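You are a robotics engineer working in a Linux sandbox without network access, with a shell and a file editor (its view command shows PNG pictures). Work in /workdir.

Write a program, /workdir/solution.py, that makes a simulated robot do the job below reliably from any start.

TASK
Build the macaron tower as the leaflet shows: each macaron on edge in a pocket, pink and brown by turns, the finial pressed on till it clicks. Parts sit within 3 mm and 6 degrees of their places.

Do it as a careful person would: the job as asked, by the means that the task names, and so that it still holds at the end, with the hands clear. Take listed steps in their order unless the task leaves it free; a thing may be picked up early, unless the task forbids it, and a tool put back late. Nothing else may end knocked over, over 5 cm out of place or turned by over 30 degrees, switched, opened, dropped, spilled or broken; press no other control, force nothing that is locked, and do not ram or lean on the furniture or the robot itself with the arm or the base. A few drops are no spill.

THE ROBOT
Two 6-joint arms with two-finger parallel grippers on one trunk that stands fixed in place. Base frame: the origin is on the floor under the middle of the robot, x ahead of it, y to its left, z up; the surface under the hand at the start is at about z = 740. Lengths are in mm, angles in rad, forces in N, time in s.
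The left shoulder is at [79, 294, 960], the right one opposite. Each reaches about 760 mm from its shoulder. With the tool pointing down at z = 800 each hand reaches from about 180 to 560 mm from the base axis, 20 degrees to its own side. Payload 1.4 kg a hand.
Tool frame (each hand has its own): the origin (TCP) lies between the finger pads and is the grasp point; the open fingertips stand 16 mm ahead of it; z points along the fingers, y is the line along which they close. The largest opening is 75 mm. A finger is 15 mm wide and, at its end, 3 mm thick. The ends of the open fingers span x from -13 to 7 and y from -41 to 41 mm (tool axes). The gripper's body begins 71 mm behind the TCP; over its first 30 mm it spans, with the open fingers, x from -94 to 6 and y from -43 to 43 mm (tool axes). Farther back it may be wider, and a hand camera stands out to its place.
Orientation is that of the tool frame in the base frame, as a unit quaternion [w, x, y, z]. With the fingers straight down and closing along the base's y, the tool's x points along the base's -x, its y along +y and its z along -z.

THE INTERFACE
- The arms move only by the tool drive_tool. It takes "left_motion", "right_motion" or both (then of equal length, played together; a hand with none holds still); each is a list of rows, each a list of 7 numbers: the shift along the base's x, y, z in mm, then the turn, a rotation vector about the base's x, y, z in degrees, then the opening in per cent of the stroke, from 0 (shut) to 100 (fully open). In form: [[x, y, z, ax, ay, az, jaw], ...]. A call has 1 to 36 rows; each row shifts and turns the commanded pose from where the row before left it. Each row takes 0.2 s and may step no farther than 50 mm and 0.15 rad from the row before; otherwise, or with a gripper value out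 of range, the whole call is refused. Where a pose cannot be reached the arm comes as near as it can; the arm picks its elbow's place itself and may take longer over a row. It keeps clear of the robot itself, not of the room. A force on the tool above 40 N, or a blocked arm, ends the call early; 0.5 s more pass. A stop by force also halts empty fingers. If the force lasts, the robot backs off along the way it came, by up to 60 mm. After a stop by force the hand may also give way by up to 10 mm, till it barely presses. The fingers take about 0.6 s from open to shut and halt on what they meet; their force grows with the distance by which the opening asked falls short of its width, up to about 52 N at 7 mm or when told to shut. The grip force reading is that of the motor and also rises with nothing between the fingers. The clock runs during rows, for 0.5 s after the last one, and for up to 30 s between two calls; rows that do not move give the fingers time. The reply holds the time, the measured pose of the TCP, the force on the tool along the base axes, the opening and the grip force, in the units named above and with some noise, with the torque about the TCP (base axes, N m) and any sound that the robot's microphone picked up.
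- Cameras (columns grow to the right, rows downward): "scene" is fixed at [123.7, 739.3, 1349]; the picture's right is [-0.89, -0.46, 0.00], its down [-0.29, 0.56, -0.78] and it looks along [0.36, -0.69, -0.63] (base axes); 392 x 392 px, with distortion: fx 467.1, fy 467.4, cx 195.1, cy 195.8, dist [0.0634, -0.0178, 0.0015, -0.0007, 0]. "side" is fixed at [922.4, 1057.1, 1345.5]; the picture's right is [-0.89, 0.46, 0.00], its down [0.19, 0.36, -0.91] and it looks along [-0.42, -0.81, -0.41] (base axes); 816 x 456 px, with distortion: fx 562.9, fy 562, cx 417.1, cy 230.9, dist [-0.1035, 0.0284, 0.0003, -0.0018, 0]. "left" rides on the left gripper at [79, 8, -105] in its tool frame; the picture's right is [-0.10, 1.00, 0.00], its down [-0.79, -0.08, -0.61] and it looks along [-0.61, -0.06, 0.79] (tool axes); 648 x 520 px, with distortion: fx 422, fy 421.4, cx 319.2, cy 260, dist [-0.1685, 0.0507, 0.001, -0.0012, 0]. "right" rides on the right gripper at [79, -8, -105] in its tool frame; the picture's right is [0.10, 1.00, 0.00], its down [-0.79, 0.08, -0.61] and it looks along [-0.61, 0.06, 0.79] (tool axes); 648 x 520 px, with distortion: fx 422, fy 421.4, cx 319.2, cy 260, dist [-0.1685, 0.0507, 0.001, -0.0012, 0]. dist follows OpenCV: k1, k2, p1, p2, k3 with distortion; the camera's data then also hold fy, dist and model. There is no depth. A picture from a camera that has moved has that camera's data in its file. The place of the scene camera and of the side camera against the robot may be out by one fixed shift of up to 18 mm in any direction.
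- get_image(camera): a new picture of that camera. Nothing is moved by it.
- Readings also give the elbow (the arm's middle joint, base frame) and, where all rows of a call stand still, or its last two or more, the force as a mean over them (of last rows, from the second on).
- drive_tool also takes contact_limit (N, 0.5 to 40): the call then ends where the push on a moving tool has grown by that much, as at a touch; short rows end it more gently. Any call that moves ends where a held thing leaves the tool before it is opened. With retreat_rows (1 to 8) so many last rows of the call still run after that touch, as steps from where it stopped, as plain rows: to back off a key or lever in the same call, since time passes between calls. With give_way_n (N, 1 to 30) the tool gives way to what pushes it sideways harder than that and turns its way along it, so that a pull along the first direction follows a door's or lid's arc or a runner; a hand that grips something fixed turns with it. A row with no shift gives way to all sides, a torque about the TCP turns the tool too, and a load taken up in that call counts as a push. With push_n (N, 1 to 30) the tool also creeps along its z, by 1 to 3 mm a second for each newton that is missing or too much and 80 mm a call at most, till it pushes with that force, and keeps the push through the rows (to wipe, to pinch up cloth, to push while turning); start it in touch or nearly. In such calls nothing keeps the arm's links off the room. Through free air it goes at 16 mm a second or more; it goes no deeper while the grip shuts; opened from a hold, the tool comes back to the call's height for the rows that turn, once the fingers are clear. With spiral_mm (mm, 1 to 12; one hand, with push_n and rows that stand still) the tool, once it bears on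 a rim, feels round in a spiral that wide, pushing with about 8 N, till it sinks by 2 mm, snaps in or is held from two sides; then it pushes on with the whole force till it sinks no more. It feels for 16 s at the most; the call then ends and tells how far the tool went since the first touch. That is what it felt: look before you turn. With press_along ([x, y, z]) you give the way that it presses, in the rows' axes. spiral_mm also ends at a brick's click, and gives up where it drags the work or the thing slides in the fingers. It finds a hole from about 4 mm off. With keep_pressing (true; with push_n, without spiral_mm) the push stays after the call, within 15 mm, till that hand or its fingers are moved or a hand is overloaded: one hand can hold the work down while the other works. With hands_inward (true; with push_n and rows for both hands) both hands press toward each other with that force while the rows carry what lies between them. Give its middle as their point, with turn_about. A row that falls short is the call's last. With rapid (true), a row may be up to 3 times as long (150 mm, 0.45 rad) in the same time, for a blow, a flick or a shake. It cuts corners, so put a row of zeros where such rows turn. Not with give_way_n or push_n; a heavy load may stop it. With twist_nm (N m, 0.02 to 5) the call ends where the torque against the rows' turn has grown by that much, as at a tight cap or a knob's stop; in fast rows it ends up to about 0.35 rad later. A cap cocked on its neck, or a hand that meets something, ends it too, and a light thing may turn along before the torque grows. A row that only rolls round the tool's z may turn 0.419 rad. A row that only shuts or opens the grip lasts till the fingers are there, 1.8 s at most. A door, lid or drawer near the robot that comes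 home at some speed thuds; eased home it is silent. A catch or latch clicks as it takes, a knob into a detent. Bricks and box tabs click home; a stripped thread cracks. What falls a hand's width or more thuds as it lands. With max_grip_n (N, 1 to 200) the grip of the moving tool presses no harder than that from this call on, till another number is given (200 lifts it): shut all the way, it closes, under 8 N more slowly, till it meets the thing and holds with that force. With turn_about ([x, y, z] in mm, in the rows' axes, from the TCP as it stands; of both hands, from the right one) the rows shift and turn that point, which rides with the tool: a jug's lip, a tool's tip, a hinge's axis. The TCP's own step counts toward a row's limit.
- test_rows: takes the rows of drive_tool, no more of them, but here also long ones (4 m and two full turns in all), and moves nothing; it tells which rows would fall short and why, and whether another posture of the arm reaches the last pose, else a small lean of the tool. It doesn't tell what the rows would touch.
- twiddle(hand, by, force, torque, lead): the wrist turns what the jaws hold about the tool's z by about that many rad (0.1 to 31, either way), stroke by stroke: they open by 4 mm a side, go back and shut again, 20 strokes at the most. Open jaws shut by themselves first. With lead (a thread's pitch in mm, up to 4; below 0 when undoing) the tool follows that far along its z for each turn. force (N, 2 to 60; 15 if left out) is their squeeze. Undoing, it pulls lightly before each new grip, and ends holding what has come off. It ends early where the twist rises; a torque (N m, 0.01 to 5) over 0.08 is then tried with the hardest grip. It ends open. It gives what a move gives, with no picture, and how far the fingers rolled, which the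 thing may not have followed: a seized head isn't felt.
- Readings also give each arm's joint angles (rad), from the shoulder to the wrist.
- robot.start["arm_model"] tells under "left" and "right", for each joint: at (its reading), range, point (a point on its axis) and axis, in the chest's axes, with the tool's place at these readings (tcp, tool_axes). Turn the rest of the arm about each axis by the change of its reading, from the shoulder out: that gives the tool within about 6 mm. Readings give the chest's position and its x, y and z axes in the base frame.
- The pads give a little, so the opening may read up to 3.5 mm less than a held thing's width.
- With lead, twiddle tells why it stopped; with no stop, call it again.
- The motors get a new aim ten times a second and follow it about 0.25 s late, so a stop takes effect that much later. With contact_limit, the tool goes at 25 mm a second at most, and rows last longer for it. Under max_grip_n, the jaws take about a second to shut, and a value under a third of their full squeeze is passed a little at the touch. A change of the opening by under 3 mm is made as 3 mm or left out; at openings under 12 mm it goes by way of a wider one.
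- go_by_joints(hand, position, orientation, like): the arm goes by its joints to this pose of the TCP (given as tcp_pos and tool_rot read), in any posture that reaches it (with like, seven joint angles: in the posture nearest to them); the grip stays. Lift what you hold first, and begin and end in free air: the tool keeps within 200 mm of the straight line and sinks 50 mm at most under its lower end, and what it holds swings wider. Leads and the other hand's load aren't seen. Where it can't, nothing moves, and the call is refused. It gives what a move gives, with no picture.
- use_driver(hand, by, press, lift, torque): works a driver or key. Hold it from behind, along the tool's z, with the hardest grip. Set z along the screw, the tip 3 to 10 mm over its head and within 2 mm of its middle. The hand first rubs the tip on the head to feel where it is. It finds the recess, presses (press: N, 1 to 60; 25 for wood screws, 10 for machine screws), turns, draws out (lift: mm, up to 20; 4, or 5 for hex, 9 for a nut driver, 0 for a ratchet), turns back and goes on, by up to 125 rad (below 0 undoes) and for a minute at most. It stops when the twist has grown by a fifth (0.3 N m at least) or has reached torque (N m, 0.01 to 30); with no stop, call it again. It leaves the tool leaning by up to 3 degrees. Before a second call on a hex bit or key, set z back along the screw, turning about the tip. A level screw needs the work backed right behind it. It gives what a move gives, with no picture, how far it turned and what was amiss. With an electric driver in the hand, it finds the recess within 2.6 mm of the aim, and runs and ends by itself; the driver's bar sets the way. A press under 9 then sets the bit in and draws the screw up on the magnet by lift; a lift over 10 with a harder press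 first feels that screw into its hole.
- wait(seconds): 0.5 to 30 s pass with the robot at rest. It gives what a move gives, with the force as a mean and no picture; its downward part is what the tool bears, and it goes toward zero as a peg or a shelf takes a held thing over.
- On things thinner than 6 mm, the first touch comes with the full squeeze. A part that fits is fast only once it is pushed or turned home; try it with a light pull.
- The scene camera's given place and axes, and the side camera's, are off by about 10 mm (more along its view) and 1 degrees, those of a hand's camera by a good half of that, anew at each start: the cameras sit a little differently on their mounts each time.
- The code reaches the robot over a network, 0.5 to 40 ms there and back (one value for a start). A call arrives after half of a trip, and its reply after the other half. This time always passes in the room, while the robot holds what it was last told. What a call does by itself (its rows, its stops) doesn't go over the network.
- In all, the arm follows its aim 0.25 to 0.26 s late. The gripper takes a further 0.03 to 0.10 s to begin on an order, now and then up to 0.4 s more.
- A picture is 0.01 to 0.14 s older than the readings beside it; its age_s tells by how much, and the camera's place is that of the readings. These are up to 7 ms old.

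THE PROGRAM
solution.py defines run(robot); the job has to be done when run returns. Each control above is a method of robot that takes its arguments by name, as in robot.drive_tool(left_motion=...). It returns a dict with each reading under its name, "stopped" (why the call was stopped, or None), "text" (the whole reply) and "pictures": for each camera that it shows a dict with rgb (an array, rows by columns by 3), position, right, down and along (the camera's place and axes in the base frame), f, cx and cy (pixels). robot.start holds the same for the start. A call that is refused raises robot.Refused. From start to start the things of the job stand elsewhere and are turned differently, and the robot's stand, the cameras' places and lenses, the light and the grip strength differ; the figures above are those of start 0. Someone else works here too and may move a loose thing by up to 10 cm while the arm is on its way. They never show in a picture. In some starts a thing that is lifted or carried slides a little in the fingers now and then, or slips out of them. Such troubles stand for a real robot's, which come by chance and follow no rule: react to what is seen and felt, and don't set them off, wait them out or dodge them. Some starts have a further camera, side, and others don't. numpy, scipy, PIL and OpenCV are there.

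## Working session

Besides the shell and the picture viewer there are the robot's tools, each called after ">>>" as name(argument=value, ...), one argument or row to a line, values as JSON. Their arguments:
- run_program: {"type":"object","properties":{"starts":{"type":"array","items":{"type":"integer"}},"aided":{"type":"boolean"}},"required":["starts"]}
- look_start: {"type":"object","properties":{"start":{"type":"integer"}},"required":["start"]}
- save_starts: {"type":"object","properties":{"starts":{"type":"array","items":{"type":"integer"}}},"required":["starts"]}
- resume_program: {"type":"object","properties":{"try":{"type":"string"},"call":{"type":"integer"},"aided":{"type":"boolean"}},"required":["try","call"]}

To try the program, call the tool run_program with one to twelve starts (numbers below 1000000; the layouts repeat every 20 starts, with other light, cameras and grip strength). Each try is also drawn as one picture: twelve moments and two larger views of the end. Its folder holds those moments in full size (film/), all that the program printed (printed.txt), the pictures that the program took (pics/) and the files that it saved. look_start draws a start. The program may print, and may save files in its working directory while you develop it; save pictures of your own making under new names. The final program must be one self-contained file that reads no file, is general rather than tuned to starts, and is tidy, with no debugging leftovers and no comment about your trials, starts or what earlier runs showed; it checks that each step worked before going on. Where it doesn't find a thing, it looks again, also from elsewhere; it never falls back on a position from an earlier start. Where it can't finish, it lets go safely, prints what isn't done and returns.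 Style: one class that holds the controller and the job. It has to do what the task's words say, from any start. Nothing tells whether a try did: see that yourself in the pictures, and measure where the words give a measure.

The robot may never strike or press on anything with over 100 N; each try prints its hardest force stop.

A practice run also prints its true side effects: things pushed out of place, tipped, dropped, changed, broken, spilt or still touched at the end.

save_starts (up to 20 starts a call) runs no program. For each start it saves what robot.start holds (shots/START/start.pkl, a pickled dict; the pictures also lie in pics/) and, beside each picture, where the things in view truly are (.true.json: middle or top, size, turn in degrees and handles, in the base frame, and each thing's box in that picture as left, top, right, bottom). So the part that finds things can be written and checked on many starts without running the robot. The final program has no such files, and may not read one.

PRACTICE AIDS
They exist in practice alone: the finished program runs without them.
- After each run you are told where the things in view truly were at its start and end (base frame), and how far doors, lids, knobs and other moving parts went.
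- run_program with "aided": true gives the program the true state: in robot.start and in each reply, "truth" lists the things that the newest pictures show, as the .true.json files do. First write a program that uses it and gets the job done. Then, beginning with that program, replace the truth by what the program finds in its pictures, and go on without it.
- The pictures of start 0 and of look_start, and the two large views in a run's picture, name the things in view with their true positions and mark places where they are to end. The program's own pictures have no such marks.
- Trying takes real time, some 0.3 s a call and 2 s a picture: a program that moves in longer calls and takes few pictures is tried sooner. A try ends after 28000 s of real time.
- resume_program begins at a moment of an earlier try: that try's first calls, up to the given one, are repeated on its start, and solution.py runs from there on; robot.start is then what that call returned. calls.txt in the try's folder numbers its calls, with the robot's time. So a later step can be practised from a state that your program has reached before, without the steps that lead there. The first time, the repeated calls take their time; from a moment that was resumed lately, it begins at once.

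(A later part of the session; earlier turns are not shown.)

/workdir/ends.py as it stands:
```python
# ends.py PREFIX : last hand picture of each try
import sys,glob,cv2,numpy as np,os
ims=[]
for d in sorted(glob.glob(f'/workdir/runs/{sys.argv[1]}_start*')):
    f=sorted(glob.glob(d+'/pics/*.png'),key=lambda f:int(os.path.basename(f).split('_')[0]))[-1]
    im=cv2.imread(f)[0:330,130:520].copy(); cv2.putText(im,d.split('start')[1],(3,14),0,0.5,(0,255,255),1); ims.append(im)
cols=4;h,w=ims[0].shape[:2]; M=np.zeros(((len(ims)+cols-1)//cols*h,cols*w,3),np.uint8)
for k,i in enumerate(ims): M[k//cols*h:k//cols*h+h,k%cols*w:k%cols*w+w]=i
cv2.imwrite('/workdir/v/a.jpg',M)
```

>>> run_program(
  starts=[158,159,160,161,162,163,164,165,166,167,168,169],
)

```text
start 158: the program ran to its end; ended at 910 s after 534 calls; force stops 0; side effects: none; picture: runs/050_start158/film.png
truly, at the start (base frame, mm): large tier middle [313.0, 45.0, 785.0], turned 91.0 degrees; pink macaron middle [225.0, 217.0, 765.0], turned -92.0 degrees; brown macaron middle [281.0, 215.0, 765.0], turned -92.0 degrees; pink macaron middle [228.0, 283.0, 765.0], turned -92.0 degrees; brown macaron middle [284.0, 281.0, 765.0], turned -92.0 degrees; pink macaron middle [230.0, 349.0, 765.0], turned -92.0 degrees; brown macaron middle [286.0, 347.0, 765.0], turned -92.0 degrees; pink macaron middle [233.0, 415.0, 765.0], turned -92.0 degrees; brown macaron middle [289.0, 413.0, 765.0], turned -92.0 degrees; medium tier middle [430.0, 313.0, 774.0], turned 88.0 degrees; green macaron middle [300.0, -319.0, 765.0], turned -80.0 degrees; green macaron middle [289.0, -254.0, 765.0], turned -80.0 degrees; green macaron middle [278.0, -189.0, 765.0], turned -80.0 degrees; green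 macaron middle [245.0, -329.0, 765.0], turned -80.0 degrees; green macaron middle [234.0, -264.0, 765.0], turned -80.0 degrees; green macaron middle [222.0, -199.0, 765.0], turned -80.0 degrees
truly, at the end (base frame, mm): large tier middle [314.0, -3.0, 785.0], turned 84.0 degrees; pink macaron middle [373.0, 45.0, 787.0], turned -50.0 degrees; brown macaron middle [388.0, -12.0, 787.0], turned -96.0 degrees; pink macaron middle [362.0, -61.0, 787.0], turned -141.0 degrees; brown macaron middle [237.0, 4.0, 787.0], turned -95.0 degrees; pink macaron middle [266.0, 56.0, 787.0], turned -140.0 degrees; brown macaron middle [322.0, 73.0, 787.0], turned 174.0 degrees; pink macaron middle [255.0, -50.0, 787.0], turned 129.0 degrees; brown macaron middle [308.0, -80.0, 787.0], turned 174.0 degrees; medium tier middle [314.0, -3.0, 852.0], turned 99.0 degrees; green macaron middle [293.0, -55.0, 843.0], turned -21.0 degrees; green macaron middle [277.0, 41.0, 843.0], turned -141.0 degrees; green macaron middle [334.0, 49.0, 843.0], turned -21.0 degrees; green macaron middle [259.0, -14.0, 843.0], turned 99.0 degrees; green macaron middle [369.0, 6.0, 843.0], turned 99.0 degrees; green macaron middle [351.0, -46.0, 843.0], turned 39.0 degrees
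The tower is built.

start 159: the program ran to its end; ended at 1009 s after 538 calls; force stops 0; side effects: none; picture: runs/050_start159/film.png
truly, at the start (base frame, mm): large tier middle [478.0, -43.0, 785.0], turned -97.0 degrees; pink macaron middle [352.0, 148.0, 765.0], turned -95.0 degrees; brown macaron middle [407.0, 144.0, 765.0], turned -95.0 degrees; pink macaron middle [357.0, 214.0, 765.0], turned -95.0 degrees; brown macaron middle [413.0, 210.0, 765.0], turned -95.0 degrees; pink macaron middle [362.0, 280.0, 765.0], turned -95.0 degrees; brown macaron middle [418.0, 275.0, 765.0], turned -95.0 degrees; pink macaron middle [367.0, 346.0, 765.0], turned -95.0 degrees; brown macaron middle [423.0, 341.0, 765.0], turned -95.0 degrees; medium tier middle [595.0, 225.0, 774.0], turned 31.0 degrees; green macaron middle [424.0, -375.0, 765.0], turned -84.0 degrees; green macaron middle [416.0, -309.0, 765.0], turned -84.0 degrees; green macaron middle [409.0, -244.0, 765.0], turned -84.0 degrees; green macaron middle [368.0, -381.0, 765.0], turned -84.0 degrees; green macaron middle [361.0, -315.0, 765.0], turned -84.0 degrees; green macaron middle [354.0, -250.0, 765.0], turned -84.0 degrees
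truly, at the end (base frame, mm): large tier middle [434.0, -26.0, 785.0], turned -99.0 degrees; pink macaron middle [510.0, -39.0, 787.0], turned 80.0 degrees; brown macaron middle [478.0, -88.0, 787.0], turned 36.0 degrees; pink macaron middle [420.0, -100.0, 787.0], turned -10.0 degrees; brown macaron middle [390.0, 36.0, 787.0], turned -145.0 degrees; pink macaron middle [448.0, 48.0, 787.0], turned 171.0 degrees; brown macaron middle [371.0, -68.0, 787.0], turned 125.0 degrees; pink macaron middle [359.0, -13.0, 787.0], turned 81.0 degrees; brown macaron middle [495.0, 19.0, 787.0], turned 126.0 degrees; medium tier middle [434.0, -26.0, 852.0], turned 143.0 degrees; green macaron middle [399.0, -71.0, 843.0], turned -37.0 degrees; green macaron middle [458.0, -78.0, 843.0], turned 23.0 degrees; green macaron middle [414.0, 26.0, 843.0], turned -157.0 degrees; green macaron middle [379.0, -20.0, 843.0], turned 83.0 degrees; green macaron middle [468.0, 18.0, 843.0], turned 143.0 degrees; green macaron middle [490.0, -30.0, 843.0], turned -97.0 degrees
The tower is built.

start 160: the program ran to its end; ended at 941 s after 541 calls; force stops 0; side effects: none; picture: runs/050_start160/film.png
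truly, at the start (base frame, mm): large tier middle [477.0, 40.0, 785.0], turned -105.0 degrees; pink macaron middle [314.0, 231.0, 765.0], turned -102.0 degrees; brown macaron middle [369.0, 219.0, 765.0], turned -102.0 degrees; pink macaron middle [328.0, 295.0, 765.0], turned -102.0 degrees; brown macaron middle [383.0, 283.0, 765.0], turned -102.0 degrees; pink macaron middle [342.0, 360.0, 765.0], turned -102.0 degrees; brown macaron middle [397.0, 348.0, 765.0], turned -102.0 degrees; pink macaron middle [356.0, 424.0, 765.0], turned -102.0 degrees; brown macaron middle [410.0, 413.0, 765.0], turned -102.0 degrees; medium tier middle [599.0, 363.0, 774.0], turned 167.0 degrees; green macaron middle [356.0, -264.0, 765.0], turned -91.0 degrees; green macaron middle [358.0, -198.0, 765.0], turned -91.0 degrees; green macaron middle [360.0, -132.0, 765.0], turned -91.0 degrees; green macaron middle [300.0, -263.0, 765.0], turned -91.0 degrees; green macaron middle [302.0, -197.0, 765.0], turned -91.0 degrees; green macaron middle [304.0, -131.0, 765.0], turned -91.0 degrees
truly, at the end (base frame, mm): large tier middle [377.0, 31.0, 785.0], turned -108.0 degrees; pink macaron middle [304.0, 55.0, 787.0], turned -108.0 degrees; brown macaron middle [444.0, 64.0, 787.0], turned -63.0 degrees; pink macaron middle [449.0, 10.0, 787.0], turned -108.0 degrees; brown macaron middle [412.0, -35.0, 787.0], turned 26.0 degrees; pink macaron middle [355.0, -42.0, 787.0], turned 162.0 degrees; brown macaron middle [309.0, -4.0, 787.0], turned -62.0 degrees; pink macaron middle [400.0, 104.0, 787.0], turned 161.0 degrees; brown macaron middle [343.0, 100.0, 787.0], turned -153.0 degrees; medium tier middle [377.0, 31.0, 852.0], turned 163.0 degrees; green macaron middle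 [336.0, 71.0, 843.0], turned -137.0 degrees; green macaron middle [432.0, 44.0, 843.0], turned 103.0 degrees; green macaron middle [362.0, -22.0, 843.0], turned -17.0 degrees; green macaron middle [323.0, 18.0, 843.0], turned -77.0 degrees; green macaron middle [413.0, -10.0, 843.0], turned -137.0 degrees; green macaron middle [395.0, 85.0, 843.0], turned -17.0 degrees
The tower is built.

start 161: the program ran to its end; ended at 1070 s after 585 calls; force stops 0; side effects: none; picture: runs/050_start161/film.png
truly, at the start (base frame, mm): large tier middle [448.0, -108.0, 785.0], turned 87.0 degrees; pink macaron middle [366.0, 91.0, 765.0], turned -91.0 degrees; brown macaron middle [422.0, 90.0, 765.0], turned -91.0 degrees; pink macaron middle [366.0, 157.0, 765.0], turned -91.0 degrees; brown macaron middle [422.0, 156.0, 765.0], turned -91.0 degrees; pink macaron middle [367.0, 223.0, 765.0], turned -91.0 degrees; brown macaron middle [423.0, 222.0, 765.0], turned -91.0 degrees; pink macaron middle [367.0, 289.0, 765.0], turned -91.0 degrees; brown macaron middle [423.0, 288.0, 765.0], turned -91.0 degrees; medium tier middle [557.0, 109.0, 774.0], turned 170.0 degrees; green macaron middle [421.0, -442.0, 765.0], turned -84.0 degrees; green macaron middle [414.0, -377.0, 765.0], turned -84.0 degrees; green macaron middle [407.0, -311.0, 765.0], turned -84.0 degrees; green macaron middle [365.0, -448.0, 765.0], turned -84.0 degrees; green macaron middle [358.0, -383.0, 765.0], turned -84.0 degrees; green macaron middle [351.0, -317.0, 765.0], turned -84.0 degrees
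truly, at the end (base frame, mm): large tier middle [417.0, -83.0, 785.0], turned 94.0 degrees; pink macaron middle [464.0, -24.0, 787.0], turned -41.0 degrees; brown macaron middle [493.0, -79.0, 787.0], turned 94.0 degrees; pink macaron middle [475.0, -132.0, 787.0], turned -131.0 degrees; brown macaron middle [421.0, -159.0, 787.0], turned -177.0 degrees; pink macaron middle [367.0, -139.0, 787.0], turned -40.0 degrees; brown macaron middle [342.0, -86.0, 787.0], turned -85.0 degrees; pink macaron middle [361.0, -32.0, 787.0], turned 49.0 degrees; brown macaron middle [413.0, -6.0, 787.0], turned -175.0 degrees; medium tier middle [417.0, -82.0, 852.0], turned 139.0 degrees; green macaron middle [361.0, -72.0, 843.0], turned -101.0 degrees; green macaron middle [471.0, -92.0, 843.0], turned 79.0 degrees; green macaron middle [451.0, -40.0, 843.0], turned 139.0 degrees; green macaron middle [380.0, -126.0, 843.0], turned -41.0 degrees; green macaron middle [400.0, -29.0, 843.0], turned 19.0 degrees; green macaron middle [437.0, -135.0, 843.0], turned 19.0 degrees
The tower is built.

start 162: the program ran to its end; ended at 1089 s after 562 calls; force stops 0; side effects: none; picture: runs/050_start162/film.png
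truly, at the start (base frame, mm): large tier middle [547.0, 40.0, 785.0], turned -98.0 degrees; pink macaron middle [362.0, 237.0, 765.0], turned -90.0 degrees; brown macaron middle [418.0, 236.0, 765.0], turned -90.0 degrees; pink macaron middle [363.0, 303.0, 765.0], turned -90.0 degrees; brown macaron middle [419.0, 302.0, 765.0], turned -90.0 degrees; pink macaron middle [363.0, 369.0, 765.0], turned -90.0 degrees; brown macaron middle [419.0, 368.0, 765.0], turned -90.0 degrees; pink macaron middle [364.0, 435.0, 765.0], turned -90.0 degrees; brown macaron middle [420.0, 434.0, 765.0], turned -90.0 degrees; medium tier middle [614.0, 313.0, 774.0], turned 69.0 degrees; green macaron middle [453.0, -275.0, 765.0], turned -84.0 degrees; green macaron middle [446.0, -209.0, 765.0], turned -84.0 degrees; green macaron middle [439.0, -144.0, 765.0], turned -84.0 degrees; green macaron middle [398.0, -281.0, 765.0], turned -84.0 degrees; green macaron middle [390.0, -215.0, 765.0], turned -84.0 degrees; green macaron middle [383.0, -150.0, 765.0], turned -84.0 degrees
truly, at the end (base frame, mm): large tier middle [436.0, 26.0, 785.0], turned -111.0 degrees; pink macaron middle [508.0, -1.0, 787.0], turned 69.0 degrees; brown macaron middle [367.0, -6.0, 787.0], turned -66.0 degrees; pink macaron middle [408.0, -43.0, 787.0], turned 159.0 degrees; brown macaron middle [507.0, 56.0, 787.0], turned 114.0 degrees; pink macaron middle [465.0, 97.0, 787.0], turned 160.0 degrees; brown macaron middle [467.0, -44.0, 787.0], turned 25.0 degrees; pink macaron middle [366.0, 53.0, 787.0], turned 70.0 degrees; brown macaron middle [406.0, 97.0, 787.0], turned -156.0 degrees; medium tier middle [436.0, 27.0, 852.0], turned 9.0 degrees; green macaron middle [488.0, 7.0, 843.0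], turned 69.0 degrees; green macaron middle [427.0, 82.0, 843.0], turned -171.0 degrees; green macaron middle [392.0, -10.0, 843.0], turned 129.0 degrees; green macaron middle [444.0, -29.0, 843.0], turned 9.0 degrees; green macaron middle [383.0, 44.0, 843.0], turned -111.0 degrees; green macaron middle [481.0, 62.0, 843.0], turned -51.0 degrees
The tower is built.

start 163: the program ran to its end; ended at 1249 s after 625 calls; force stops 0; side effects: none; picture: runs/050_start163/film.png
truly, at the start (base frame, mm): large tier middle [452.0, 101.0, 785.0], turned -75.0 degrees; pink macaron middle [348.0, 285.0, 765.0], turned -91.0 degrees; brown macaron middle [404.0, 284.0, 765.0], turned -91.0 degrees; pink macaron middle [348.0, 351.0, 765.0], turned -91.0 degrees; brown macaron middle [404.0, 350.0, 765.0], turned -91.0 degrees; pink macaron middle [349.0, 417.0, 765.0], turned -91.0 degrees; brown macaron middle [405.0, 416.0, 765.0], turned -91.0 degrees; pink macaron middle [350.0, 483.0, 765.0], turned -91.0 degrees; brown macaron middle [406.0, 482.0, 765.0], turned -91.0 degrees; medium tier middle [543.0, 345.0, 774.0], turned -95.0 degrees; green macaron middle [418.0, -205.0, 765.0], turned -89.0 degrees; green macaron middle [417.0, -139.0, 765.0], turned -89.0 degrees; green macaron middle [415.0, -73.0, 765.0], turned -89.0 degrees; green macaron middle [362.0, -207.0, 765.0], turned -89.0 degrees; green macaron middle [361.0, -141.0, 765.0], turned -89.0 degrees; green macaron middle [359.0, -75.0, 765.0], turned -89.0 degrees
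truly, at the end (base frame, mm): large tier middle [415.0, 88.0, 785.0], turned -79.0 degrees; pink macaron middle [373.0, 26.0, 787.0], turned 145.0 degrees; brown macaron middle [431.0, 14.0, 787.0], turned -170.0 degrees; pink macaron middle [456.0, 151.0, 787.0], turned 145.0 degrees; brown macaron middle [401.0, 164.0, 787.0], turned -170.0 degrees; pink macaron middle [353.0, 132.0, 787.0], turned -124.0 degrees; brown macaron middle [341.0, 74.0, 787.0], turned 101.0 degrees; pink macaron middle [477.0, 44.0, 787.0], turned 56.0 degrees; brown macaron middle [490.0, 100.0, 787.0], turned 101.0 degrees; medium tier middle [415.0, 88.0, 852.0], turned 176.0 degrees; green macaron middle [368.0, 118.0, 843.0], turned -124.0 degrees; green macaron middle [419.0, 145.0, 843.0], turned -4.0 degrees; green macaron middle [412.0, 33.0, 843.0], turned 176.0 degrees; green macaron middle [365.0, 64.0, 843.0], turned -64.0 degrees; green macaron middle [466.0, 111.0, 843.0], turned -64.0 degrees; green macaron middle [460.0, 55.0, 843.0], turned -124.0 degrees
The tower is built.

start 164: the program ran to its end; ended at 1151 s after 688 calls; force stops 0; side effects: none; picture: runs/050_start164/film.png
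truly, at the start (base frame, mm): large tier middle [574.0, -47.0, 785.0], turned 95.0 degrees; pink macaron middle [344.0, 102.0, 765.0], turned -93.0 degrees; brown macaron middle [400.0, 99.0, 765.0], turned -93.0 degrees; pink macaron middle [347.0, 168.0, 765.0], turned -93.0 degrees; brown macaron middle [403.0, 165.0, 765.0], turned -93.0 degrees; pink macaron middle [350.0, 234.0, 765.0], turned -93.0 degrees; brown macaron middle [406.0, 231.0, 765.0], turned -93.0 degrees; pink macaron middle [354.0, 300.0, 765.0], turned -93.0 degrees; brown macaron middle [410.0, 297.0, 765.0], turned -93.0 degrees; medium tier middle [613.0, 217.0, 774.0], turned 176.0 degrees; green macaron middle [424.0, -395.0, 765.0], turned -92.0 degrees; green macaron middle [426.0, -329.0, 765.0], turned -92.0 degrees; green macaron middle [428.0, -263.0, 765.0], turned -92.0 degrees; green macaron middle [368.0, -393.0, 765.0], turned -92.0 degrees; green macaron middle [370.0, -327.0, 765.0], turned -92.0 degrees; green macaron middle [372.0, -261.0, 765.0], turned -92.0 degrees
truly, at the end (base frame, mm): large tier middle [413.0, -67.0, 785.0], turned 96.0 degrees; pink macaron middle [471.0, -117.0, 787.0], turned -130.0 degrees; brown macaron middle [407.0, 9.0, 787.0], turned 6.0 degrees; pink macaron middle [364.0, -125.0, 787.0], turned -39.0 degrees; brown macaron middle [337.0, -76.0, 787.0], turned -85.0 degrees; pink macaron middle [458.0, -8.0, 787.0], turned -39.0 degrees; brown macaron middle [422.0, -141.0, 787.0], turned -174.0 degrees; pink macaron middle [352.0, -19.0, 787.0], turned 51.0 degrees; brown macaron middle [487.0, -59.0, 787.0], turned 96.0 degrees; medium tier middle [413.0, -67.0, 852.0], turned -159.0 degrees; green macaron middle [358.0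, -60.0, 843.0], turned 81.0 degrees; green macaron middle [435.0, -119.0, 843.0], turned 21.0 degrees; green macaron middle [394.0, -15.0, 843.0], turned -159.0 degrees; green macaron middle [380.0, -112.0, 843.0], turned -39.0 degrees; green macaron middle [446.0, -21.0, 843.0], turned 142.0 degrees; green macaron middle [469.0, -76.0, 843.0], turned -99.0 degrees
The tower is built.

start 165: the program ran to its end; ended at 978 s after 564 calls; force stops 0; side effects: none; picture: runs/050_start165/film.png
truly, at the start (base frame, mm): large tier middle [399.0, -82.0, 785.0], turned 0.0 degrees; pink macaron middle [246.0, 92.0, 765.0], turned -91.0 degrees; brown macaron middle [302.0, 91.0, 765.0], turned -91.0 degrees; pink macaron middle [247.0, 158.0, 765.0], turned -91.0 degrees; brown macaron middle [303.0, 157.0, 765.0], turned -91.0 degrees; pink macaron middle [247.0, 224.0, 765.0], turned -91.0 degrees; brown macaron middle [303.0, 223.0, 765.0], turned -91.0 degrees; pink macaron middle [248.0, 290.0, 765.0], turned -91.0 degrees; brown macaron middle [304.0, 289.0, 765.0], turned -91.0 degrees; medium tier middle [460.0, 201.0, 774.0], turned 6.0 degrees; green macaron middle [340.0, -454.0, 765.0], turned -92.0 degrees; green macaron middle [342.0, -388.0, 765.0], turned -92.0 degrees; green macaron middle [345.0, -322.0, 765.0], turned -92.0 degrees; green macaron middle [284.0, -452.0, 765.0], turned -92.0 degrees; green macaron middle [286.0, -386.0, 765.0], turned -92.0 degrees; green macaron middle [289.0, -320.0, 765.0], turned -92.0 degrees
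truly, at the end (base frame, mm): large tier middle [331.0, -61.0, 785.0], turned -8.0 degrees; pink macaron middle [375.0, -123.0, 787.0], turned -143.0 degrees; brown macaron middle [407.0, -74.0, 787.0], turned -98.0 degrees; pink macaron middle [272.0, -107.0, 787.0], turned -53.0 degrees; brown macaron middle [319.0, -136.0, 787.0], turned -8.0 degrees; pink macaron middle [392.0, -17.0, 787.0], turned -52.0 degrees; brown macaron middle [341.0, 14.0, 787.0], turned -8.0 degrees; pink macaron middle [284.0, 1.0, 787.0], turned -143.0 degrees; brown macaron middle [255.0, -49.0, 787.0], turned -98.0 degrees; medium tier middle [331.0, -61.0, 852.0], turned -143.0 degrees; green macaron middle [298.0, -17.0, 843.0], turned 37.0 degrees; green macaron middle [352.0, -9.0, 843.0], turned -23.0 degrees; green macaron middle [276.0, -68.0, 843.0], turned 97.0 degrees; green macaron middle [308.0, -112.0, 843.0], turned -23.0 degrees; green macaron middle [387.0, -55.0, 843.0], turned 97.0 degrees; green macaron middle [365.0, -107.0, 843.0], turned 37.0 degrees
The tower is built.

start 166: the program ran to its end; ended at 1002 s after 545 calls; force stops 0; side effects: none; picture: runs/050_start166/film.png
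truly, at the start (base frame, mm): large tier middle [566.0, -49.0, 785.0], turned -87.0 degrees; pink macaron middle [355.0, 124.0, 765.0], turned -89.0 degrees; brown macaron middle [411.0, 125.0, 765.0], turned -89.0 degrees; pink macaron middle [354.0, 190.0, 765.0], turned -89.0 degrees; brown macaron middle [410.0, 191.0, 765.0], turned -89.0 degrees; pink macaron middle [353.0, 256.0, 765.0], turned -89.0 degrees; brown macaron middle [409.0, 257.0, 765.0], turned -89.0 degrees; pink macaron middle [351.0, 322.0, 765.0], turned -89.0 degrees; brown macaron middle [407.0, 323.0, 765.0], turned -89.0 degrees; medium tier middle [565.0, 217.0, 774.0], turned 102.0 degrees; green macaron middle [448.0, -379.0, 765.0], turned -79.0 degrees; green macaron middle [435.0, -314.0, 765.0], turned -79.0 degrees; green macaron middle [423.0, -249.0, 765.0], turned -79.0 degrees; green macaron middle [393.0, -390.0, 765.0], turned -79.0 degrees; green macaron middle [380.0, -325.0, 765.0], turned -79.0 degrees; green macaron middle [368.0, -260.0, 765.0], turned -79.0 degrees
truly, at the end (base frame, mm): large tier middle [428.0, -35.0, 785.0], turned -90.0 degrees; pink macaron middle [480.0, -90.0, 787.0], turned -135.0 degrees; brown macaron middle [427.0, 42.0, 787.0], turned 180.0 degrees; pink macaron middle [479.0, 20.0, 787.0], turned -45.0 degrees; brown macaron middle [427.0, -111.0, 787.0], turned 0.0 degrees; pink macaron middle [372.0, -87.0, 787.0], turned -45.0 degrees; brown macaron middle [502.0, -36.0, 787.0], turned -90.0 degrees; pink macaron middle [375.0, 20.0, 787.0], turned -135.0 degrees; brown macaron middle [350.0, -37.0, 787.0], turned -90.0 degrees; medium tier middle [428.0, -35.0, 852.0], turned 77.0 degrees; green macaron middle [388.0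, -76.0, 843.0], turned -45.0 degrees; green macaron middle [482.0, -46.0, 843.0], turned 77.0 degrees; green macaron middle [409.0, 17.0, 843.0], turned 17.0 degrees; green macaron middle [372.0, -23.0, 843.0], turned 77.0 degrees; green macaron middle [467.0, 4.0, 843.0], turned 137.0 degrees; green macaron middle [446.0, -88.0, 843.0], turned 17.0 degrees
The tower is built.

start 167: the program ran to its end; ended at 956 s after 534 calls; force stops 0; side effects: none; picture: runs/050_start167/film.png
truly, at the start (base frame, mm): large tier middle [451.0, 8.0, 785.0], turned 87.0 degrees; pink macaron middle [326.0, 172.0, 765.0], turned -82.0 degrees; brown macaron middle [381.0, 179.0, 765.0], turned -82.0 degrees; pink macaron middle [317.0, 237.0, 765.0], turned -82.0 degrees; brown macaron middle [373.0, 245.0, 765.0], turned -82.0 degrees; pink macaron middle [308.0, 302.0, 765.0], turned -82.0 degrees; brown macaron middle [364.0, 310.0, 765.0], turned -82.0 degrees; pink macaron middle [299.0, 368.0, 765.0], turned -82.0 degrees; brown macaron middle [355.0, 375.0, 765.0], turned -82.0 degrees; medium tier middle [533.0, 308.0, 774.0], turned 85.0 degrees; green macaron middle [354.0, -282.0, 765.0], turned -87.0 degrees; green macaron middle [351.0, -216.0, 765.0], turned -87.0 degrees; green macaron middle [347.0, -150.0, 765.0], turned -87.0 degrees; green macaron middle [298.0, -284.0, 765.0], turned -87.0 degrees; green macaron middle [295.0, -219.0, 765.0], turned -87.0 degrees; green macaron middle [291.0, -153.0, 765.0], turned -87.0 degrees
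truly, at the end (base frame, mm): large tier middle [370.0, 13.0, 785.0], turned 87.0 degrees; pink macaron middle [420.0, -44.0, 787.0], turned -138.0 degrees; brown macaron middle [364.0, -62.0, 787.0], turned -3.0 degrees; pink macaron middle [427.0, 61.0, 787.0], turned -48.0 degrees; brown macaron middle [445.0, 11.0, 787.0], turned -93.0 degrees; pink macaron middle [319.0, 69.0, 787.0], turned 43.0 degrees; brown macaron middle [375.0, 89.0, 787.0], turned 177.0 degrees; pink macaron middle [315.0, -40.0, 787.0], turned 132.0 degrees; brown macaron middle [294.0, 16.0, 787.0], turned 87.0 degrees; medium tier middle [370.0, 13.0, 852.0], turned -109.0 degrees; green macaron middle [318.0, 29.0, 843.0], turned 71.0 degrees; green macaron middle [361.0, 69.0, 843.0], turned -169.0 degrees; green macaron middle [329.0, -24.0, 843.0], turned -49.0 degrees; green macaron middle [424.0, -5.0, 843.0], turned 71.0 degrees; green macaron middle [383.0, -41.0, 843.0], turned -169.0 degrees; green macaron middle [412.0, 51.0, 843.0], turned -49.0 degrees
The tower is built.

start 168: the program ran to its end; ended at 969 s after 540 calls; force stops 0; side effects: none; picture: runs/050_start168/film.png
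truly, at the start (base frame, mm): large tier middle [475.0, 110.0, 785.0], turned -90.0 degrees; pink macaron middle [291.0, 265.0, 765.0], turned -92.0 degrees; brown macaron middle [347.0, 264.0, 765.0], turned -92.0 degrees; pink macaron middle [293.0, 331.0, 765.0], turned -92.0 degrees; brown macaron middle [349.0, 330.0, 765.0], turned -92.0 degrees; pink macaron middle [294.0, 397.0, 765.0], turned -92.0 degrees; brown macaron middle [350.0, 396.0, 765.0], turned -92.0 degrees; pink macaron middle [296.0, 463.0, 765.0], turned -92.0 degrees; brown macaron middle [352.0, 462.0, 765.0], turned -92.0 degrees; medium tier middle [552.0, 339.0, 774.0], turned -112.0 degrees; green macaron middle [383.0, -207.0, 765.0], turned -90.0 degrees; green macaron middle [383.0, -141.0, 765.0], turned -90.0 degrees; green macaron middle [384.0, -75.0, 765.0], turned -90.0 degrees; green macaron middle [327.0, -207.0, 765.0], turned -90.0 degrees; green macaron middle [327.0, -141.0, 765.0], turned -90.0 degrees; green macaron middle [328.0, -75.0, 765.0], turned -90.0 degrees
truly, at the end (base frame, mm): large tier middle [364.0, 88.0, 785.0], turned -106.0 degrees; pink macaron middle [430.0, 124.0, 787.0], turned -61.0 degrees; brown macaron middle [291.0, 108.0, 787.0], turned -106.0 degrees; pink macaron middle [297.0, 51.0, 787.0], turned 118.0 degrees; brown macaron middle [344.0, 15.0, 787.0], turned 164.0 degrees; pink macaron middle [401.0, 22.0, 787.0], turned -151.0 degrees; brown macaron middle [386.0, 161.0, 787.0], turned 164.0 degrees; pink macaron middle [328.0, 153.0, 787.0], turned -151.0 degrees; brown macaron middle [437.0, 66.0, 787.0], turned 74.0 degrees; medium tier middle [364.0, 88.0, 852.0], turned 89.0 degrees; green macaron middle [335.0,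 40.0, 843.0], turned 149.0 degrees; green macaron middle [308.0, 86.0, 843.0], turned -91.0 degrees; green macaron middle [336.0, 136.0, 843.0], turned 29.0 degrees; green macaron middle [390.0, 37.0, 843.0], turned -151.0 degrees; green macaron middle [395.0, 136.0, 843.0], turned -31.0 degrees; green macaron middle [420.0, 89.0, 843.0], turned -91.0 degrees
The tower is built.

start 169: the program ran to its end; ended at 1262 s after 644 calls; force stops 0; side effects: none; picture: runs/050_start169/film.png
truly, at the start (base frame, mm): large tier middle [428.0, 13.0, 785.0], turned 89.0 degrees; pink macaron middle [381.0, 186.0, 765.0], turned -88.0 degrees; brown macaron middle [437.0, 188.0, 765.0], turned -88.0 degrees; pink macaron middle [379.0, 252.0, 765.0], turned -88.0 degrees; brown macaron middle [435.0, 254.0, 765.0], turned -88.0 degrees; pink macaron middle [377.0, 318.0, 765.0], turned -88.0 degrees; brown macaron middle [433.0, 320.0, 765.0], turned -88.0 degrees; pink macaron middle [375.0, 384.0, 765.0], turned -88.0 degrees; brown macaron middle [431.0, 386.0, 765.0], turned -88.0 degrees; medium tier middle [605.0, 289.0, 774.0], turned -102.0 degrees; green macaron middle [419.0, -313.0, 765.0], turned -84.0 degrees; green macaron middle [412.0, -247.0, 765.0], turned -84.0 degrees; green macaron middle [406.0, -182.0, 765.0], turned -84.0 degrees; green macaron middle [363.0, -319.0, 765.0], turned -84.0 degrees; green macaron middle [356.0, -253.0, 765.0], turned -84.0 degrees; green macaron middle [350.0, -187.0, 765.0], turned -84.0 degrees
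truly, at the end (base frame, mm): large tier middle [416.0, -2.0, 785.0], turned 85.0 degrees; pink macaron middle [465.0, -61.0, 787.0], turned -141.0 degrees; brown macaron middle [491.0, -7.0, 787.0], turned 84.0 degrees; pink macaron middle [358.0, -53.0, 787.0], turned -50.0 degrees; brown macaron middle [425.0, 74.0, 787.0], turned -5.0 degrees; pink macaron middle [368.0, 57.0, 787.0], turned -140.0 degrees; brown macaron middle [340.0, 5.0, 787.0], turned 84.0 degrees; pink macaron middle [473.0, 47.0, 787.0], turned 130.0 degrees; brown macaron middle [409.0, -77.0, 787.0], turned 175.0 degrees; medium tier middle [417.0, -2.0, 852.0], turned -138.0 degrees; green macaron middle [471.0, 7.0, 843.0], turned -78.0 degrees; green macaron middle [452.0, -44.0, 843.0], turned -138.0 degrees; green macaron middle [362.0, -14.0, 843.0], turned 102.0 degrees; green macaron middle [432.0, 51.0, 843.0], turned 161.0 degrees; green macaron middle [379.0, 40.0, 843.0], turned -140.0 degrees; green macaron middle [399.0, -57.0, 843.0], turned -18.0 degrees
The tower is built.
```

```bash
cd /workdir && cmp solution.py old/final_050.py && echo same && python3 ends.py 050; for d in runs/050_start*; do echo "$d: $(cat $d/printed.txt | tr '\n' '|')"; done; ls runs/050_start158 runs/050_start158/film
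```

```text
same
runs/050_start158: The tower is built.|
runs/050_start159: The tower is built.|
runs/050_start160: The tower is built.|
runs/050_start161: The tower is built.|
runs/050_start162: The tower is built.|
runs/050_start163: The tower is built.|
runs/050_start164: The tower is built.|
runs/050_start165: The tower is built.|
runs/050_start166: The tower is built.|
runs/050_start167: The tower is built.|
runs/050_start168: The tower is built.|
runs/050_start169: The tower is built.|
runs/050_start158:
calls.txt
film
film.png
pics
printed.txt
solution.py

runs/050_start158/film:
00_0s.png
01_34s.png
02_75s.png
03_103s.png
04_160s.png
05_199s.png
06_287s.png
07_354s.png
08_447s.png
09_560s.png
10_773s.png
11_910s.png
```

View /workdir/v/a.jpg

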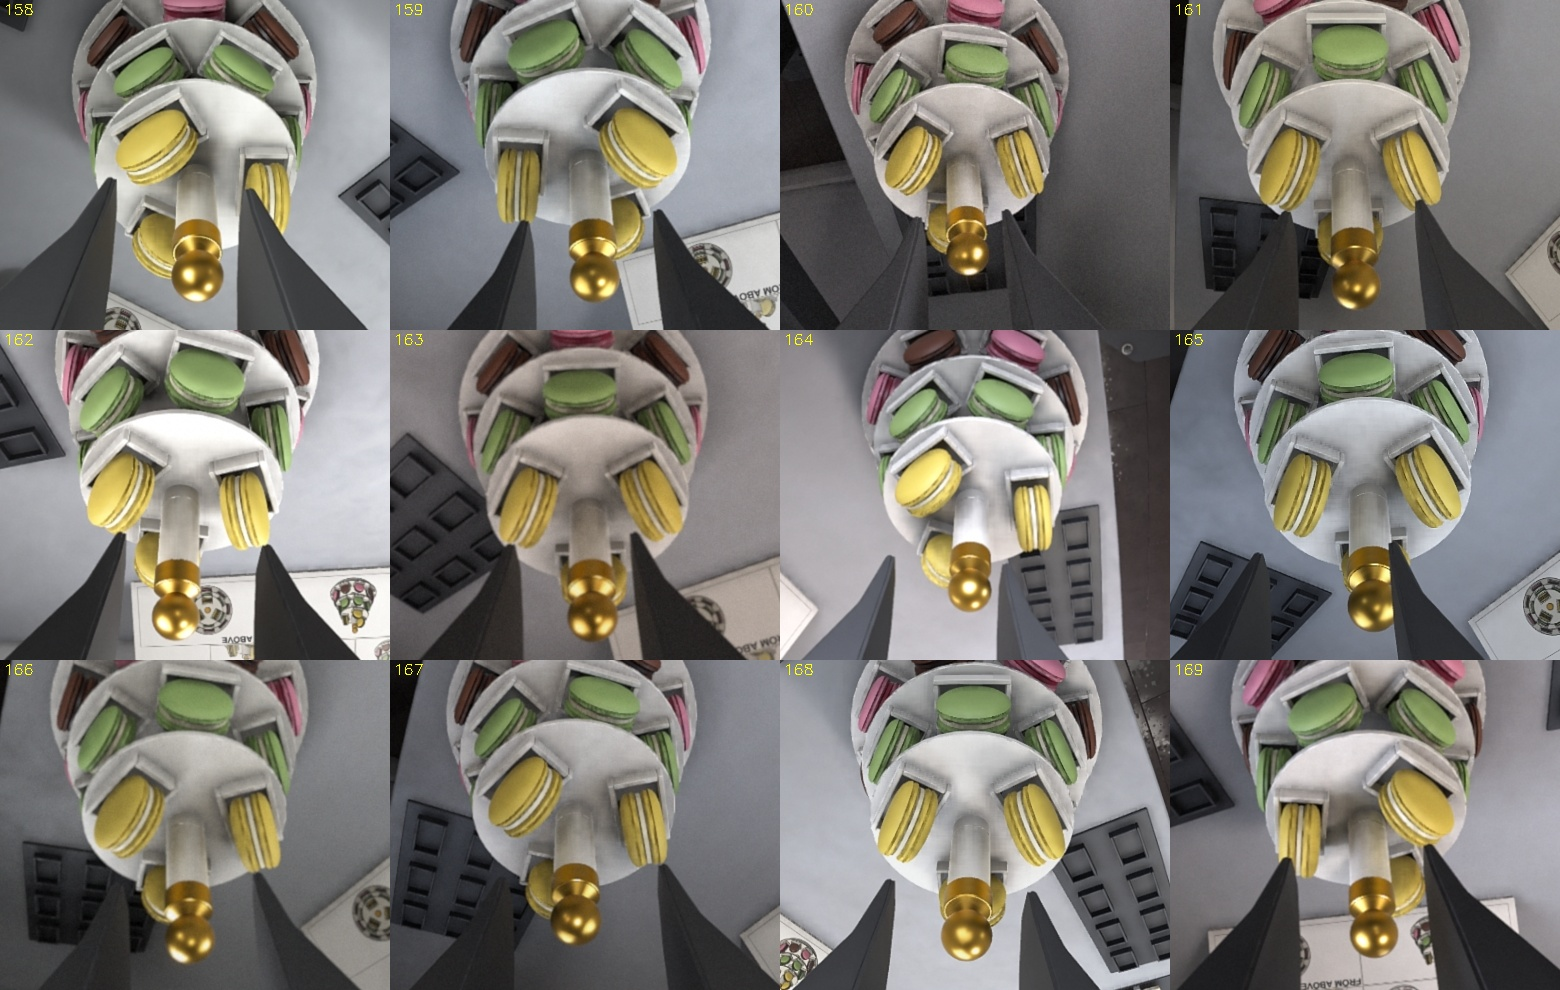

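```bash
cd /workdir && cat > v/m050.py <<'E'
import numpy as np
# start: large (x,y,yaw), 8 macarons (pink, brown by turns), medium (x,y,yaw), 6 greens
D={158:"314 -3 84;373 45 -50;388 -12 -96;362 -61 -141;237 4 -95;266 56 -140;322 73 174;255 -50 129;308 -80 174;314 -3 99;293 -55 -21;277 41 -141;334 49 -21;259 -14 99;369 6 99;351 -46 39",
159:"434 -26 -99;510 -39 80;478 -88 36;420 -100 -10;390 36 -145;448 48 171;371 -68 125;359 -13 81;495 19 126;434 -26 143;399 -71 -37;458 -78 23;414 26 -157;379 -20 83;468 18 143;490 -30 -97",
160:"377 31 -108;304 55 -108;444 64 -63;449 10 -108;412 -35 26;355 -42 162;309 -4 -62;400 104 161;343 100 -153;377 31 163;336 71 -137;432 44 103;362 -22 -17;323 18 -77;413 -10 -137;395 85 -17",
161:"417 -83 94;464 -24 -41;493 -79 94;475 -132 -131;421 -159 -177;367 -139 -40;342 -86 -85;361 -32 49;413 -6 -175;417 -82 139;361 -72 -101;471 -92 79;451 -40 139;380 -126 -41;400 -29 19;437 -135 19",
162:"436 26 -111;508 -1 69;367 -6 -66;408 -43 159;507 56 114;465 97 160;467 -44 25;366 53 70;406 97 -156;436 27 9;488 7 69;427 82 -171;392 -10 129;444 -29 9;383 44 -111;481 62 -51",
163:"415 88 -79;373 26 145;431 14 -170;456 151 145;401 164 -170;353 132 -124;341 74 101;477 44 56;490 100 101;415 88 176;368 118 -124;419 145 -4;412 33 176;365 64 -64;466 111 -64;460 55 -124",
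164:"413 -67 96;471 -117 -130;407 9 6;364 -125 -39;337 -76 -85;458 -8 -39;422 -141 -174;352 -19 51;487 -59 96;413 -67 -159;358 -60 81;435 -119 21;394 -15 -159;380 -112 -39;446 -21 142;469 -76 -99",
165:"331 -61 -8;375 -123 -143;407 -74 -98;272 -107 -53;319 -136 -8;392 -17 -52;341 14 -8;284 1 -143;255 -49 -98;331 -61 -143;298 -17 37;352 -9 -23;276 -68 97;308 -112 -23;387 -55 97;365 -107 37",
166:"428 -35 -90;480 -90 -135;427 42 180;479 20 -45;427 -111 0;372 -87 -45;502 -36 -90;375 20 -135;350 -37 -90;428 -35 77;388 -76 -45;482 -46 77;409 17 17;372 -23 77;467 4 137;446 -88 17",
167:"370 13 87;420 -44 -138;364 -62 -3;427 61 -48;445 11 -93;319 69 43;375 89 177;315 -40 132;294 16 87;370 13 -109;318 29 71;361 69 -169;329 -24 -49;424 -5 71;383 -41 -169;412 51 -49",
168:"364 88 -106;430 124 -61;291 108 -106;297 51 118;344 15 164;401 22 -151;386 161 164;328 153 -151;437 66 74;364 88 89;335 40 149;308 86 -91;336 136 29;390 37 -151;395 136 -31;420 89 -91",
169:"416 -2 85;465 -61 -141;491 -7 84;358 -53 -50;425 74 -5;368 57 -140;340 5 84;473 47 130;409 -77 175;417 -2 -138;471 7 -78;452 -44 -138;362 -14 102;432 51 161;379 40 -140;399 -57 -18"}
w=lambda a,p:(a+p/2)%p-p/2
for s,t in D.items():
    a=np.array([r.split() for r in t.split(';')],float); out=[]
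    for T,M,n,R in((a[0],a[1:9],8,76),(a[9],a[10:],6,56)):
        ang=np.degrees(np.arctan2(M[:,1]-T[1],M[:,0]-T[0])); st=360/n
        k=np.round((ang-T[2]-90)/st); p=T[2]+90+k*st
        d=np.hypot(M[:,0]-T[0]-R*np.cos(np.radians(p)),M[:,1]-T[1]-R*np.sin(np.radians(p)))
        out+=[round(d.max(),1),abs(w(M[:,2]-p-90,180)).max(),len(set(k%n))==n]
        if n==8: out.append(len(set(k[::2]%2))==1 and len(set(k[1::2]%2))==1)
    print(s,out)
E
python3 v/m050.py; head -3 runs/050_start164/calls.txt | cut -c1-260; for d in runs/050_start*; do echo "$d snap/click: $(grep -ciE 'snap|click' $d/calls.txt) thud: $(grep -ci thud $d/calls.txt) left/slip: $(grep -ciE 'slip|has left|leaves|lost|no longer' $d/calls.txt) push: $(grep -c push_n $d/calls.txt)"; done; cat runs/050_start*/calls.txt | grep -iE 'stop|heard' | sed -E 's/.*(stopped|heard)/\1/' | cut -c1-80 | sed -E 's/[0-9.]+/N/g' | sort | uniq -c | sort -rn | head
```

```text
158 [np.float64(2.4), np.float64(1.0), True, True, np.float64(2.3), np.float64(0.0), True]
159 [np.float64(3.1), np.float64(1.0), True, True, np.float64(2.9), np.float64(0.0), True]
160 [np.float64(2.5), np.float64(1.0), True, True, np.float64(3.0), np.float64(0.0), True]
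161 [np.float64(3.3), np.float64(1.0), True, True, np.float64(2.8), np.float64(0.0), True]
162 [np.float64(2.1), np.float64(1.0), True, True, np.float64(3.2), np.float64(0.0), True]
163 [np.float64(2.5), np.float64(1.0), True, True, np.float64(2.2), np.float64(0.0), True]
164 [np.float64(2.8), np.float64(1.0), True, True, np.float64(3.3), np.float64(1.0), True]
165 [np.float64(2.5), np.float64(1.0), True, True, np.float64(1.3), np.float64(0.0), True]
166 [np.float64(3.0), np.float64(0.0), True, True, np.float64(3.1), np.float64(2.0), True]
167 [np.float64(2.9), np.float64(1.0), True, True, np.float64(2.5), np.float64(0.0), True]
168 [np.float64(1.7), np.float64(1.0), True, True, np.float64(3.0), np.float64(0.0), True]
169 [np.float64(2.4), np.float64(1.0), True, True, np.float64(2.8), np.float64(2.0), True]
1 5.4 s drive_tool
2 9.2 s drive_tool
3 9.3 s get_image
runs/050_start158 snap/click: 0 thud: 0 left/slip: 0 push: 0
runs/050_start159 snap/click: 0 thud: 0 left/slip: 0 push: 0
runs/050_start160 snap/click: 0 thud: 0 left/slip: 0 push: 0
runs/050_start161 snap/click: 0 thud: 0 left/slip: 0 push: 0
runs/050_start162 snap/click: 0 thud: 0 left/slip: 0 push: 0
runs/050_start163 snap/click: 0 thud: 0 left/slip: 0 push: 0
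runs/050_start164 snap/click: 0 thud: 0 left/slip: 0 push: 0
runs/050_start165 snap/click: 0 thud: 0 left/slip: 0 push: 0
runs/050_start166 snap/click: 0 thud: 0 left/slip: 0 push: 0
runs/050_start167 snap/click: 0 thud: 0 left/slip: 0 push: 0
runs/050_start168 snap/click: 0 thud: 0 left/slip: 0 push: 0
runs/050_start169 snap/click: 0 thud: 0 left/slip: 0 push: 0
```

View /workdir/runs/050_start164/film.png

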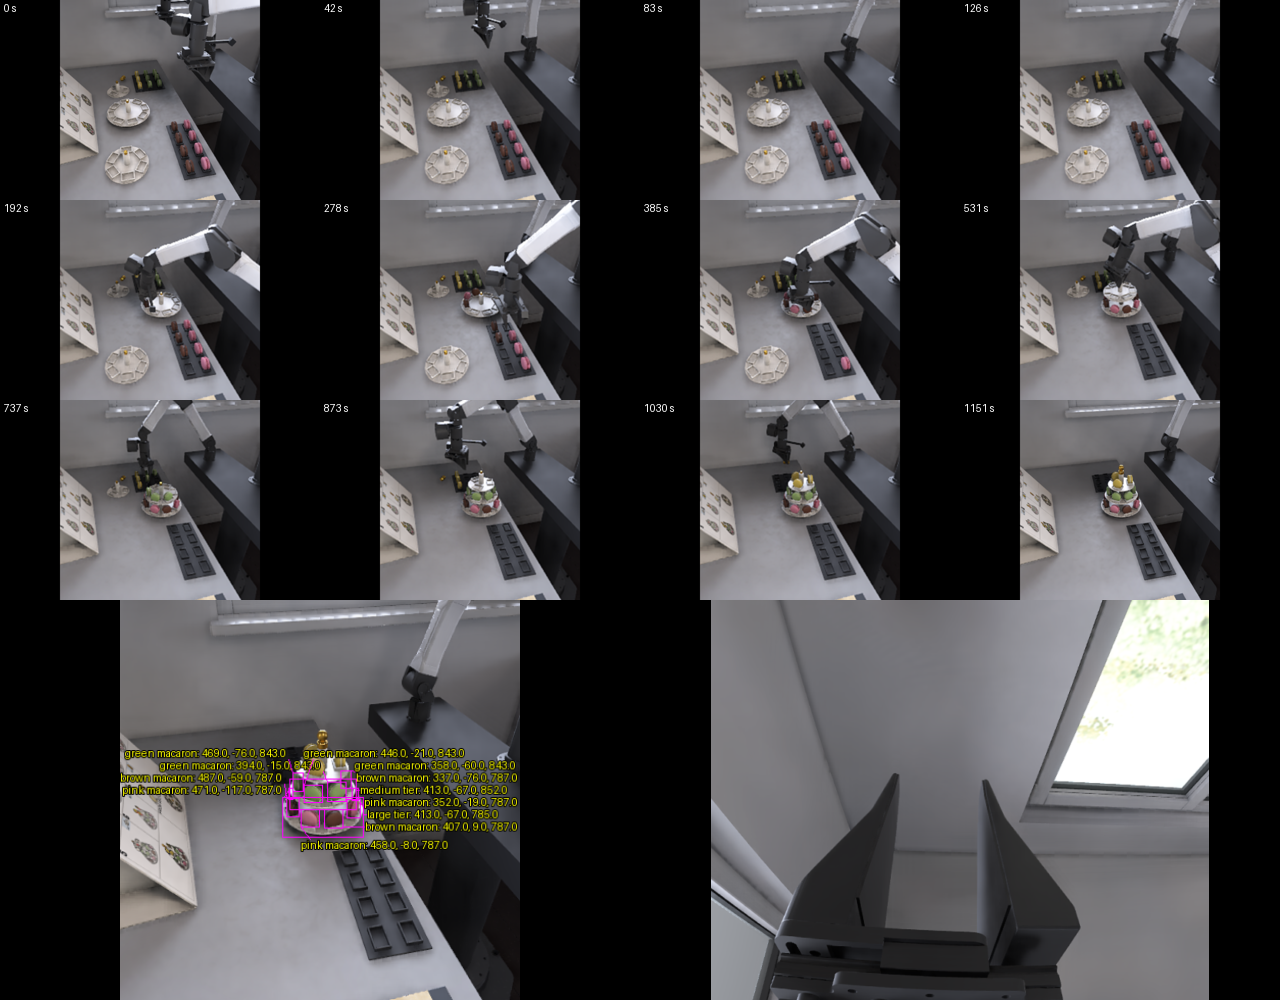

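```bash
cd /workdir && cat >> v/m050.py <<'E'
print('--- tier pose refined within its rounding; tangential / radial offsets')
from scipy.optimize import lsq_linear
alls=[];allr=[];over=[]
for s,t in D.items():
    a=np.array([r.split() for r in t.split(';')],float)
    for T,M,n,R in((a[0],a[1:9],8,76),(a[9],a[10:],6,56)):
        ang=np.degrees(np.arctan2(M[:,1]-T[1],M[:,0]-T[0])); st=360/n
        p=np.radians(T[2]+90+np.round((ang-T[2]-90)/st)*st)
        e=np.c_[np.cos(p),np.sin(p)]; g=np.c_[-np.sin(p),np.cos(p)]; d=M[:,:2]-T[:2]-R*e
        alls+=list((d*g).sum(1)); allr+=list((d*e).sum(1)); over+=[s]*int((np.hypot(*d.T)>3).sum())
        best=min(np.hypot(*np.maximum(abs(d-[x,y]-g*R*np.radians(r))-.5,0).T).max() for x in np.linspace(-.5,.5,5) for y in np.linspace(-.5,.5,5) for r in np.linspace(-.5,.5,5))
        if np.hypot(*d.T).max()>3: print(s,n,'nominal',np.hypot(*d.T).max().round(1),'least consistent',round(best,1))
print(len(alls),'tangential sd',np.std(alls).round(2),'radial sd',np.std(allr).round(2),'over 3:',over)
E
python3 v/m050.py | sed -n '/^---/,$p'; grep -n "clicked\|is built" solution.py; grep -n -A32 "def click_home" solution.py; cmp solution.py runs/050_start169/solution.py && echo "solution.py = file that was run"
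```

```text
--- tier pose refined within its rounding; tangential / radial offsets
159 8 nominal 3.1 least consistent 1.4
161 8 nominal 3.3 least consistent 1.8
162 6 nominal 3.2 least consistent 1.6
164 6 nominal 3.3 least consistent 1.8
166 8 nominal 3.0 least consistent 1.9
166 6 nominal 3.1 least consistent 1.5
168 tangential sd 1.51 radial sd 0.86 over 3: [159, 161, 162, 164, 166, 166]
190:        self.way, self.shunned, self.clicked = None, [], False
309:            self.clicked |= any(sound in str(self.reply.get("heard")) for sound in ("snap", "click"))
1634:        arm, self.clicked = way.arm, False
1641:            if heights[-1] < max(8, max(heights) - 7) or self.clicked:
1653:                if not self.clicked:
1656:            if self.clicked:
1694:        """Presses the finial onto the top tier's peg; true once it has clicked home."""
1739:            print("The tower is built.")
1647:    def click_home(self, arm, goal):
1648-        """Pushes ever harder, against the way the hand gives; where the finial jams, eases off and tries from aside."""
1649-        outward, mend = frame(self.azimuth(arm, goal[:3, 3]) * Z), np.array([0.7, 0.7, 0, 0.7, 0.7, 0])
1650-        for aside in (0 * X, -4 * X, 7 * X, 5 * Y, -5 * Y, -8 * X):
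1651-            aim = shift(apply(outward, aside) - goal[:3, 2] * [10, 10, 0]) @ goal
1652-            for force in (self.PRESS / 2, self.PRESS):
1653-                if not self.clicked:
1654-                    self.push(arm, goal, force, gap(self.hand_at(arm), aim) * mend)
1655-            self.push(arm, goal, 1, gap(self.hand_at(arm), goal) * mend)
1656-            if self.clicked:
1657-                return
1658-        raise RuntimeError("the finial didn't click")
1659-
1660-    def stack(self, tier):
1661-        """Sets a tier on the peg of the one below, which is looked at past the held tier's rim; true once it sits."""
1662-        below = self.tiers[self.tiers.index(tier) - 1]
1663-        goal = below.pose @ shift(0, 0, self.COLUMN_TOP + tier.base)
1664-        offset = inv(goal) @ tier.pose
1665-        turns = [heading(pose[:, 0]) for pose in offset @ spins(tier.pitch)]
1666-        turn = min(turns, key=lambda yaw: abs(wrap(yaw, np.pi / 2)))
1667-        on_peg = norm(offset[:3, 3] * [1, 1, 1.5]) < 10 and norm(offset[:2, 2]) < 4 * DEG
1668-        if on_peg and abs(wrap(turn, tier.notch)) < 5 * DEG:
1669-            tier.pose = goal @ frame(turn * Z)
1670-            self.tower.append(tier)
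1671-            return True
1672-        way = self.full(below) and self.route([tier], goal, self.FEEL)
1673-        if not way:
1674-            return False
1675-        arm, hover = way.arm, shift(self.HOVER * Z)
1676-
1677-        def room(aside):
1678-            q = self.readings_for(arm, hover @ way.put.hand @ shift(aside * Y))
1679-            points = self.hand_points(arm, way.grasp.width)
solution.py = file that was run
```

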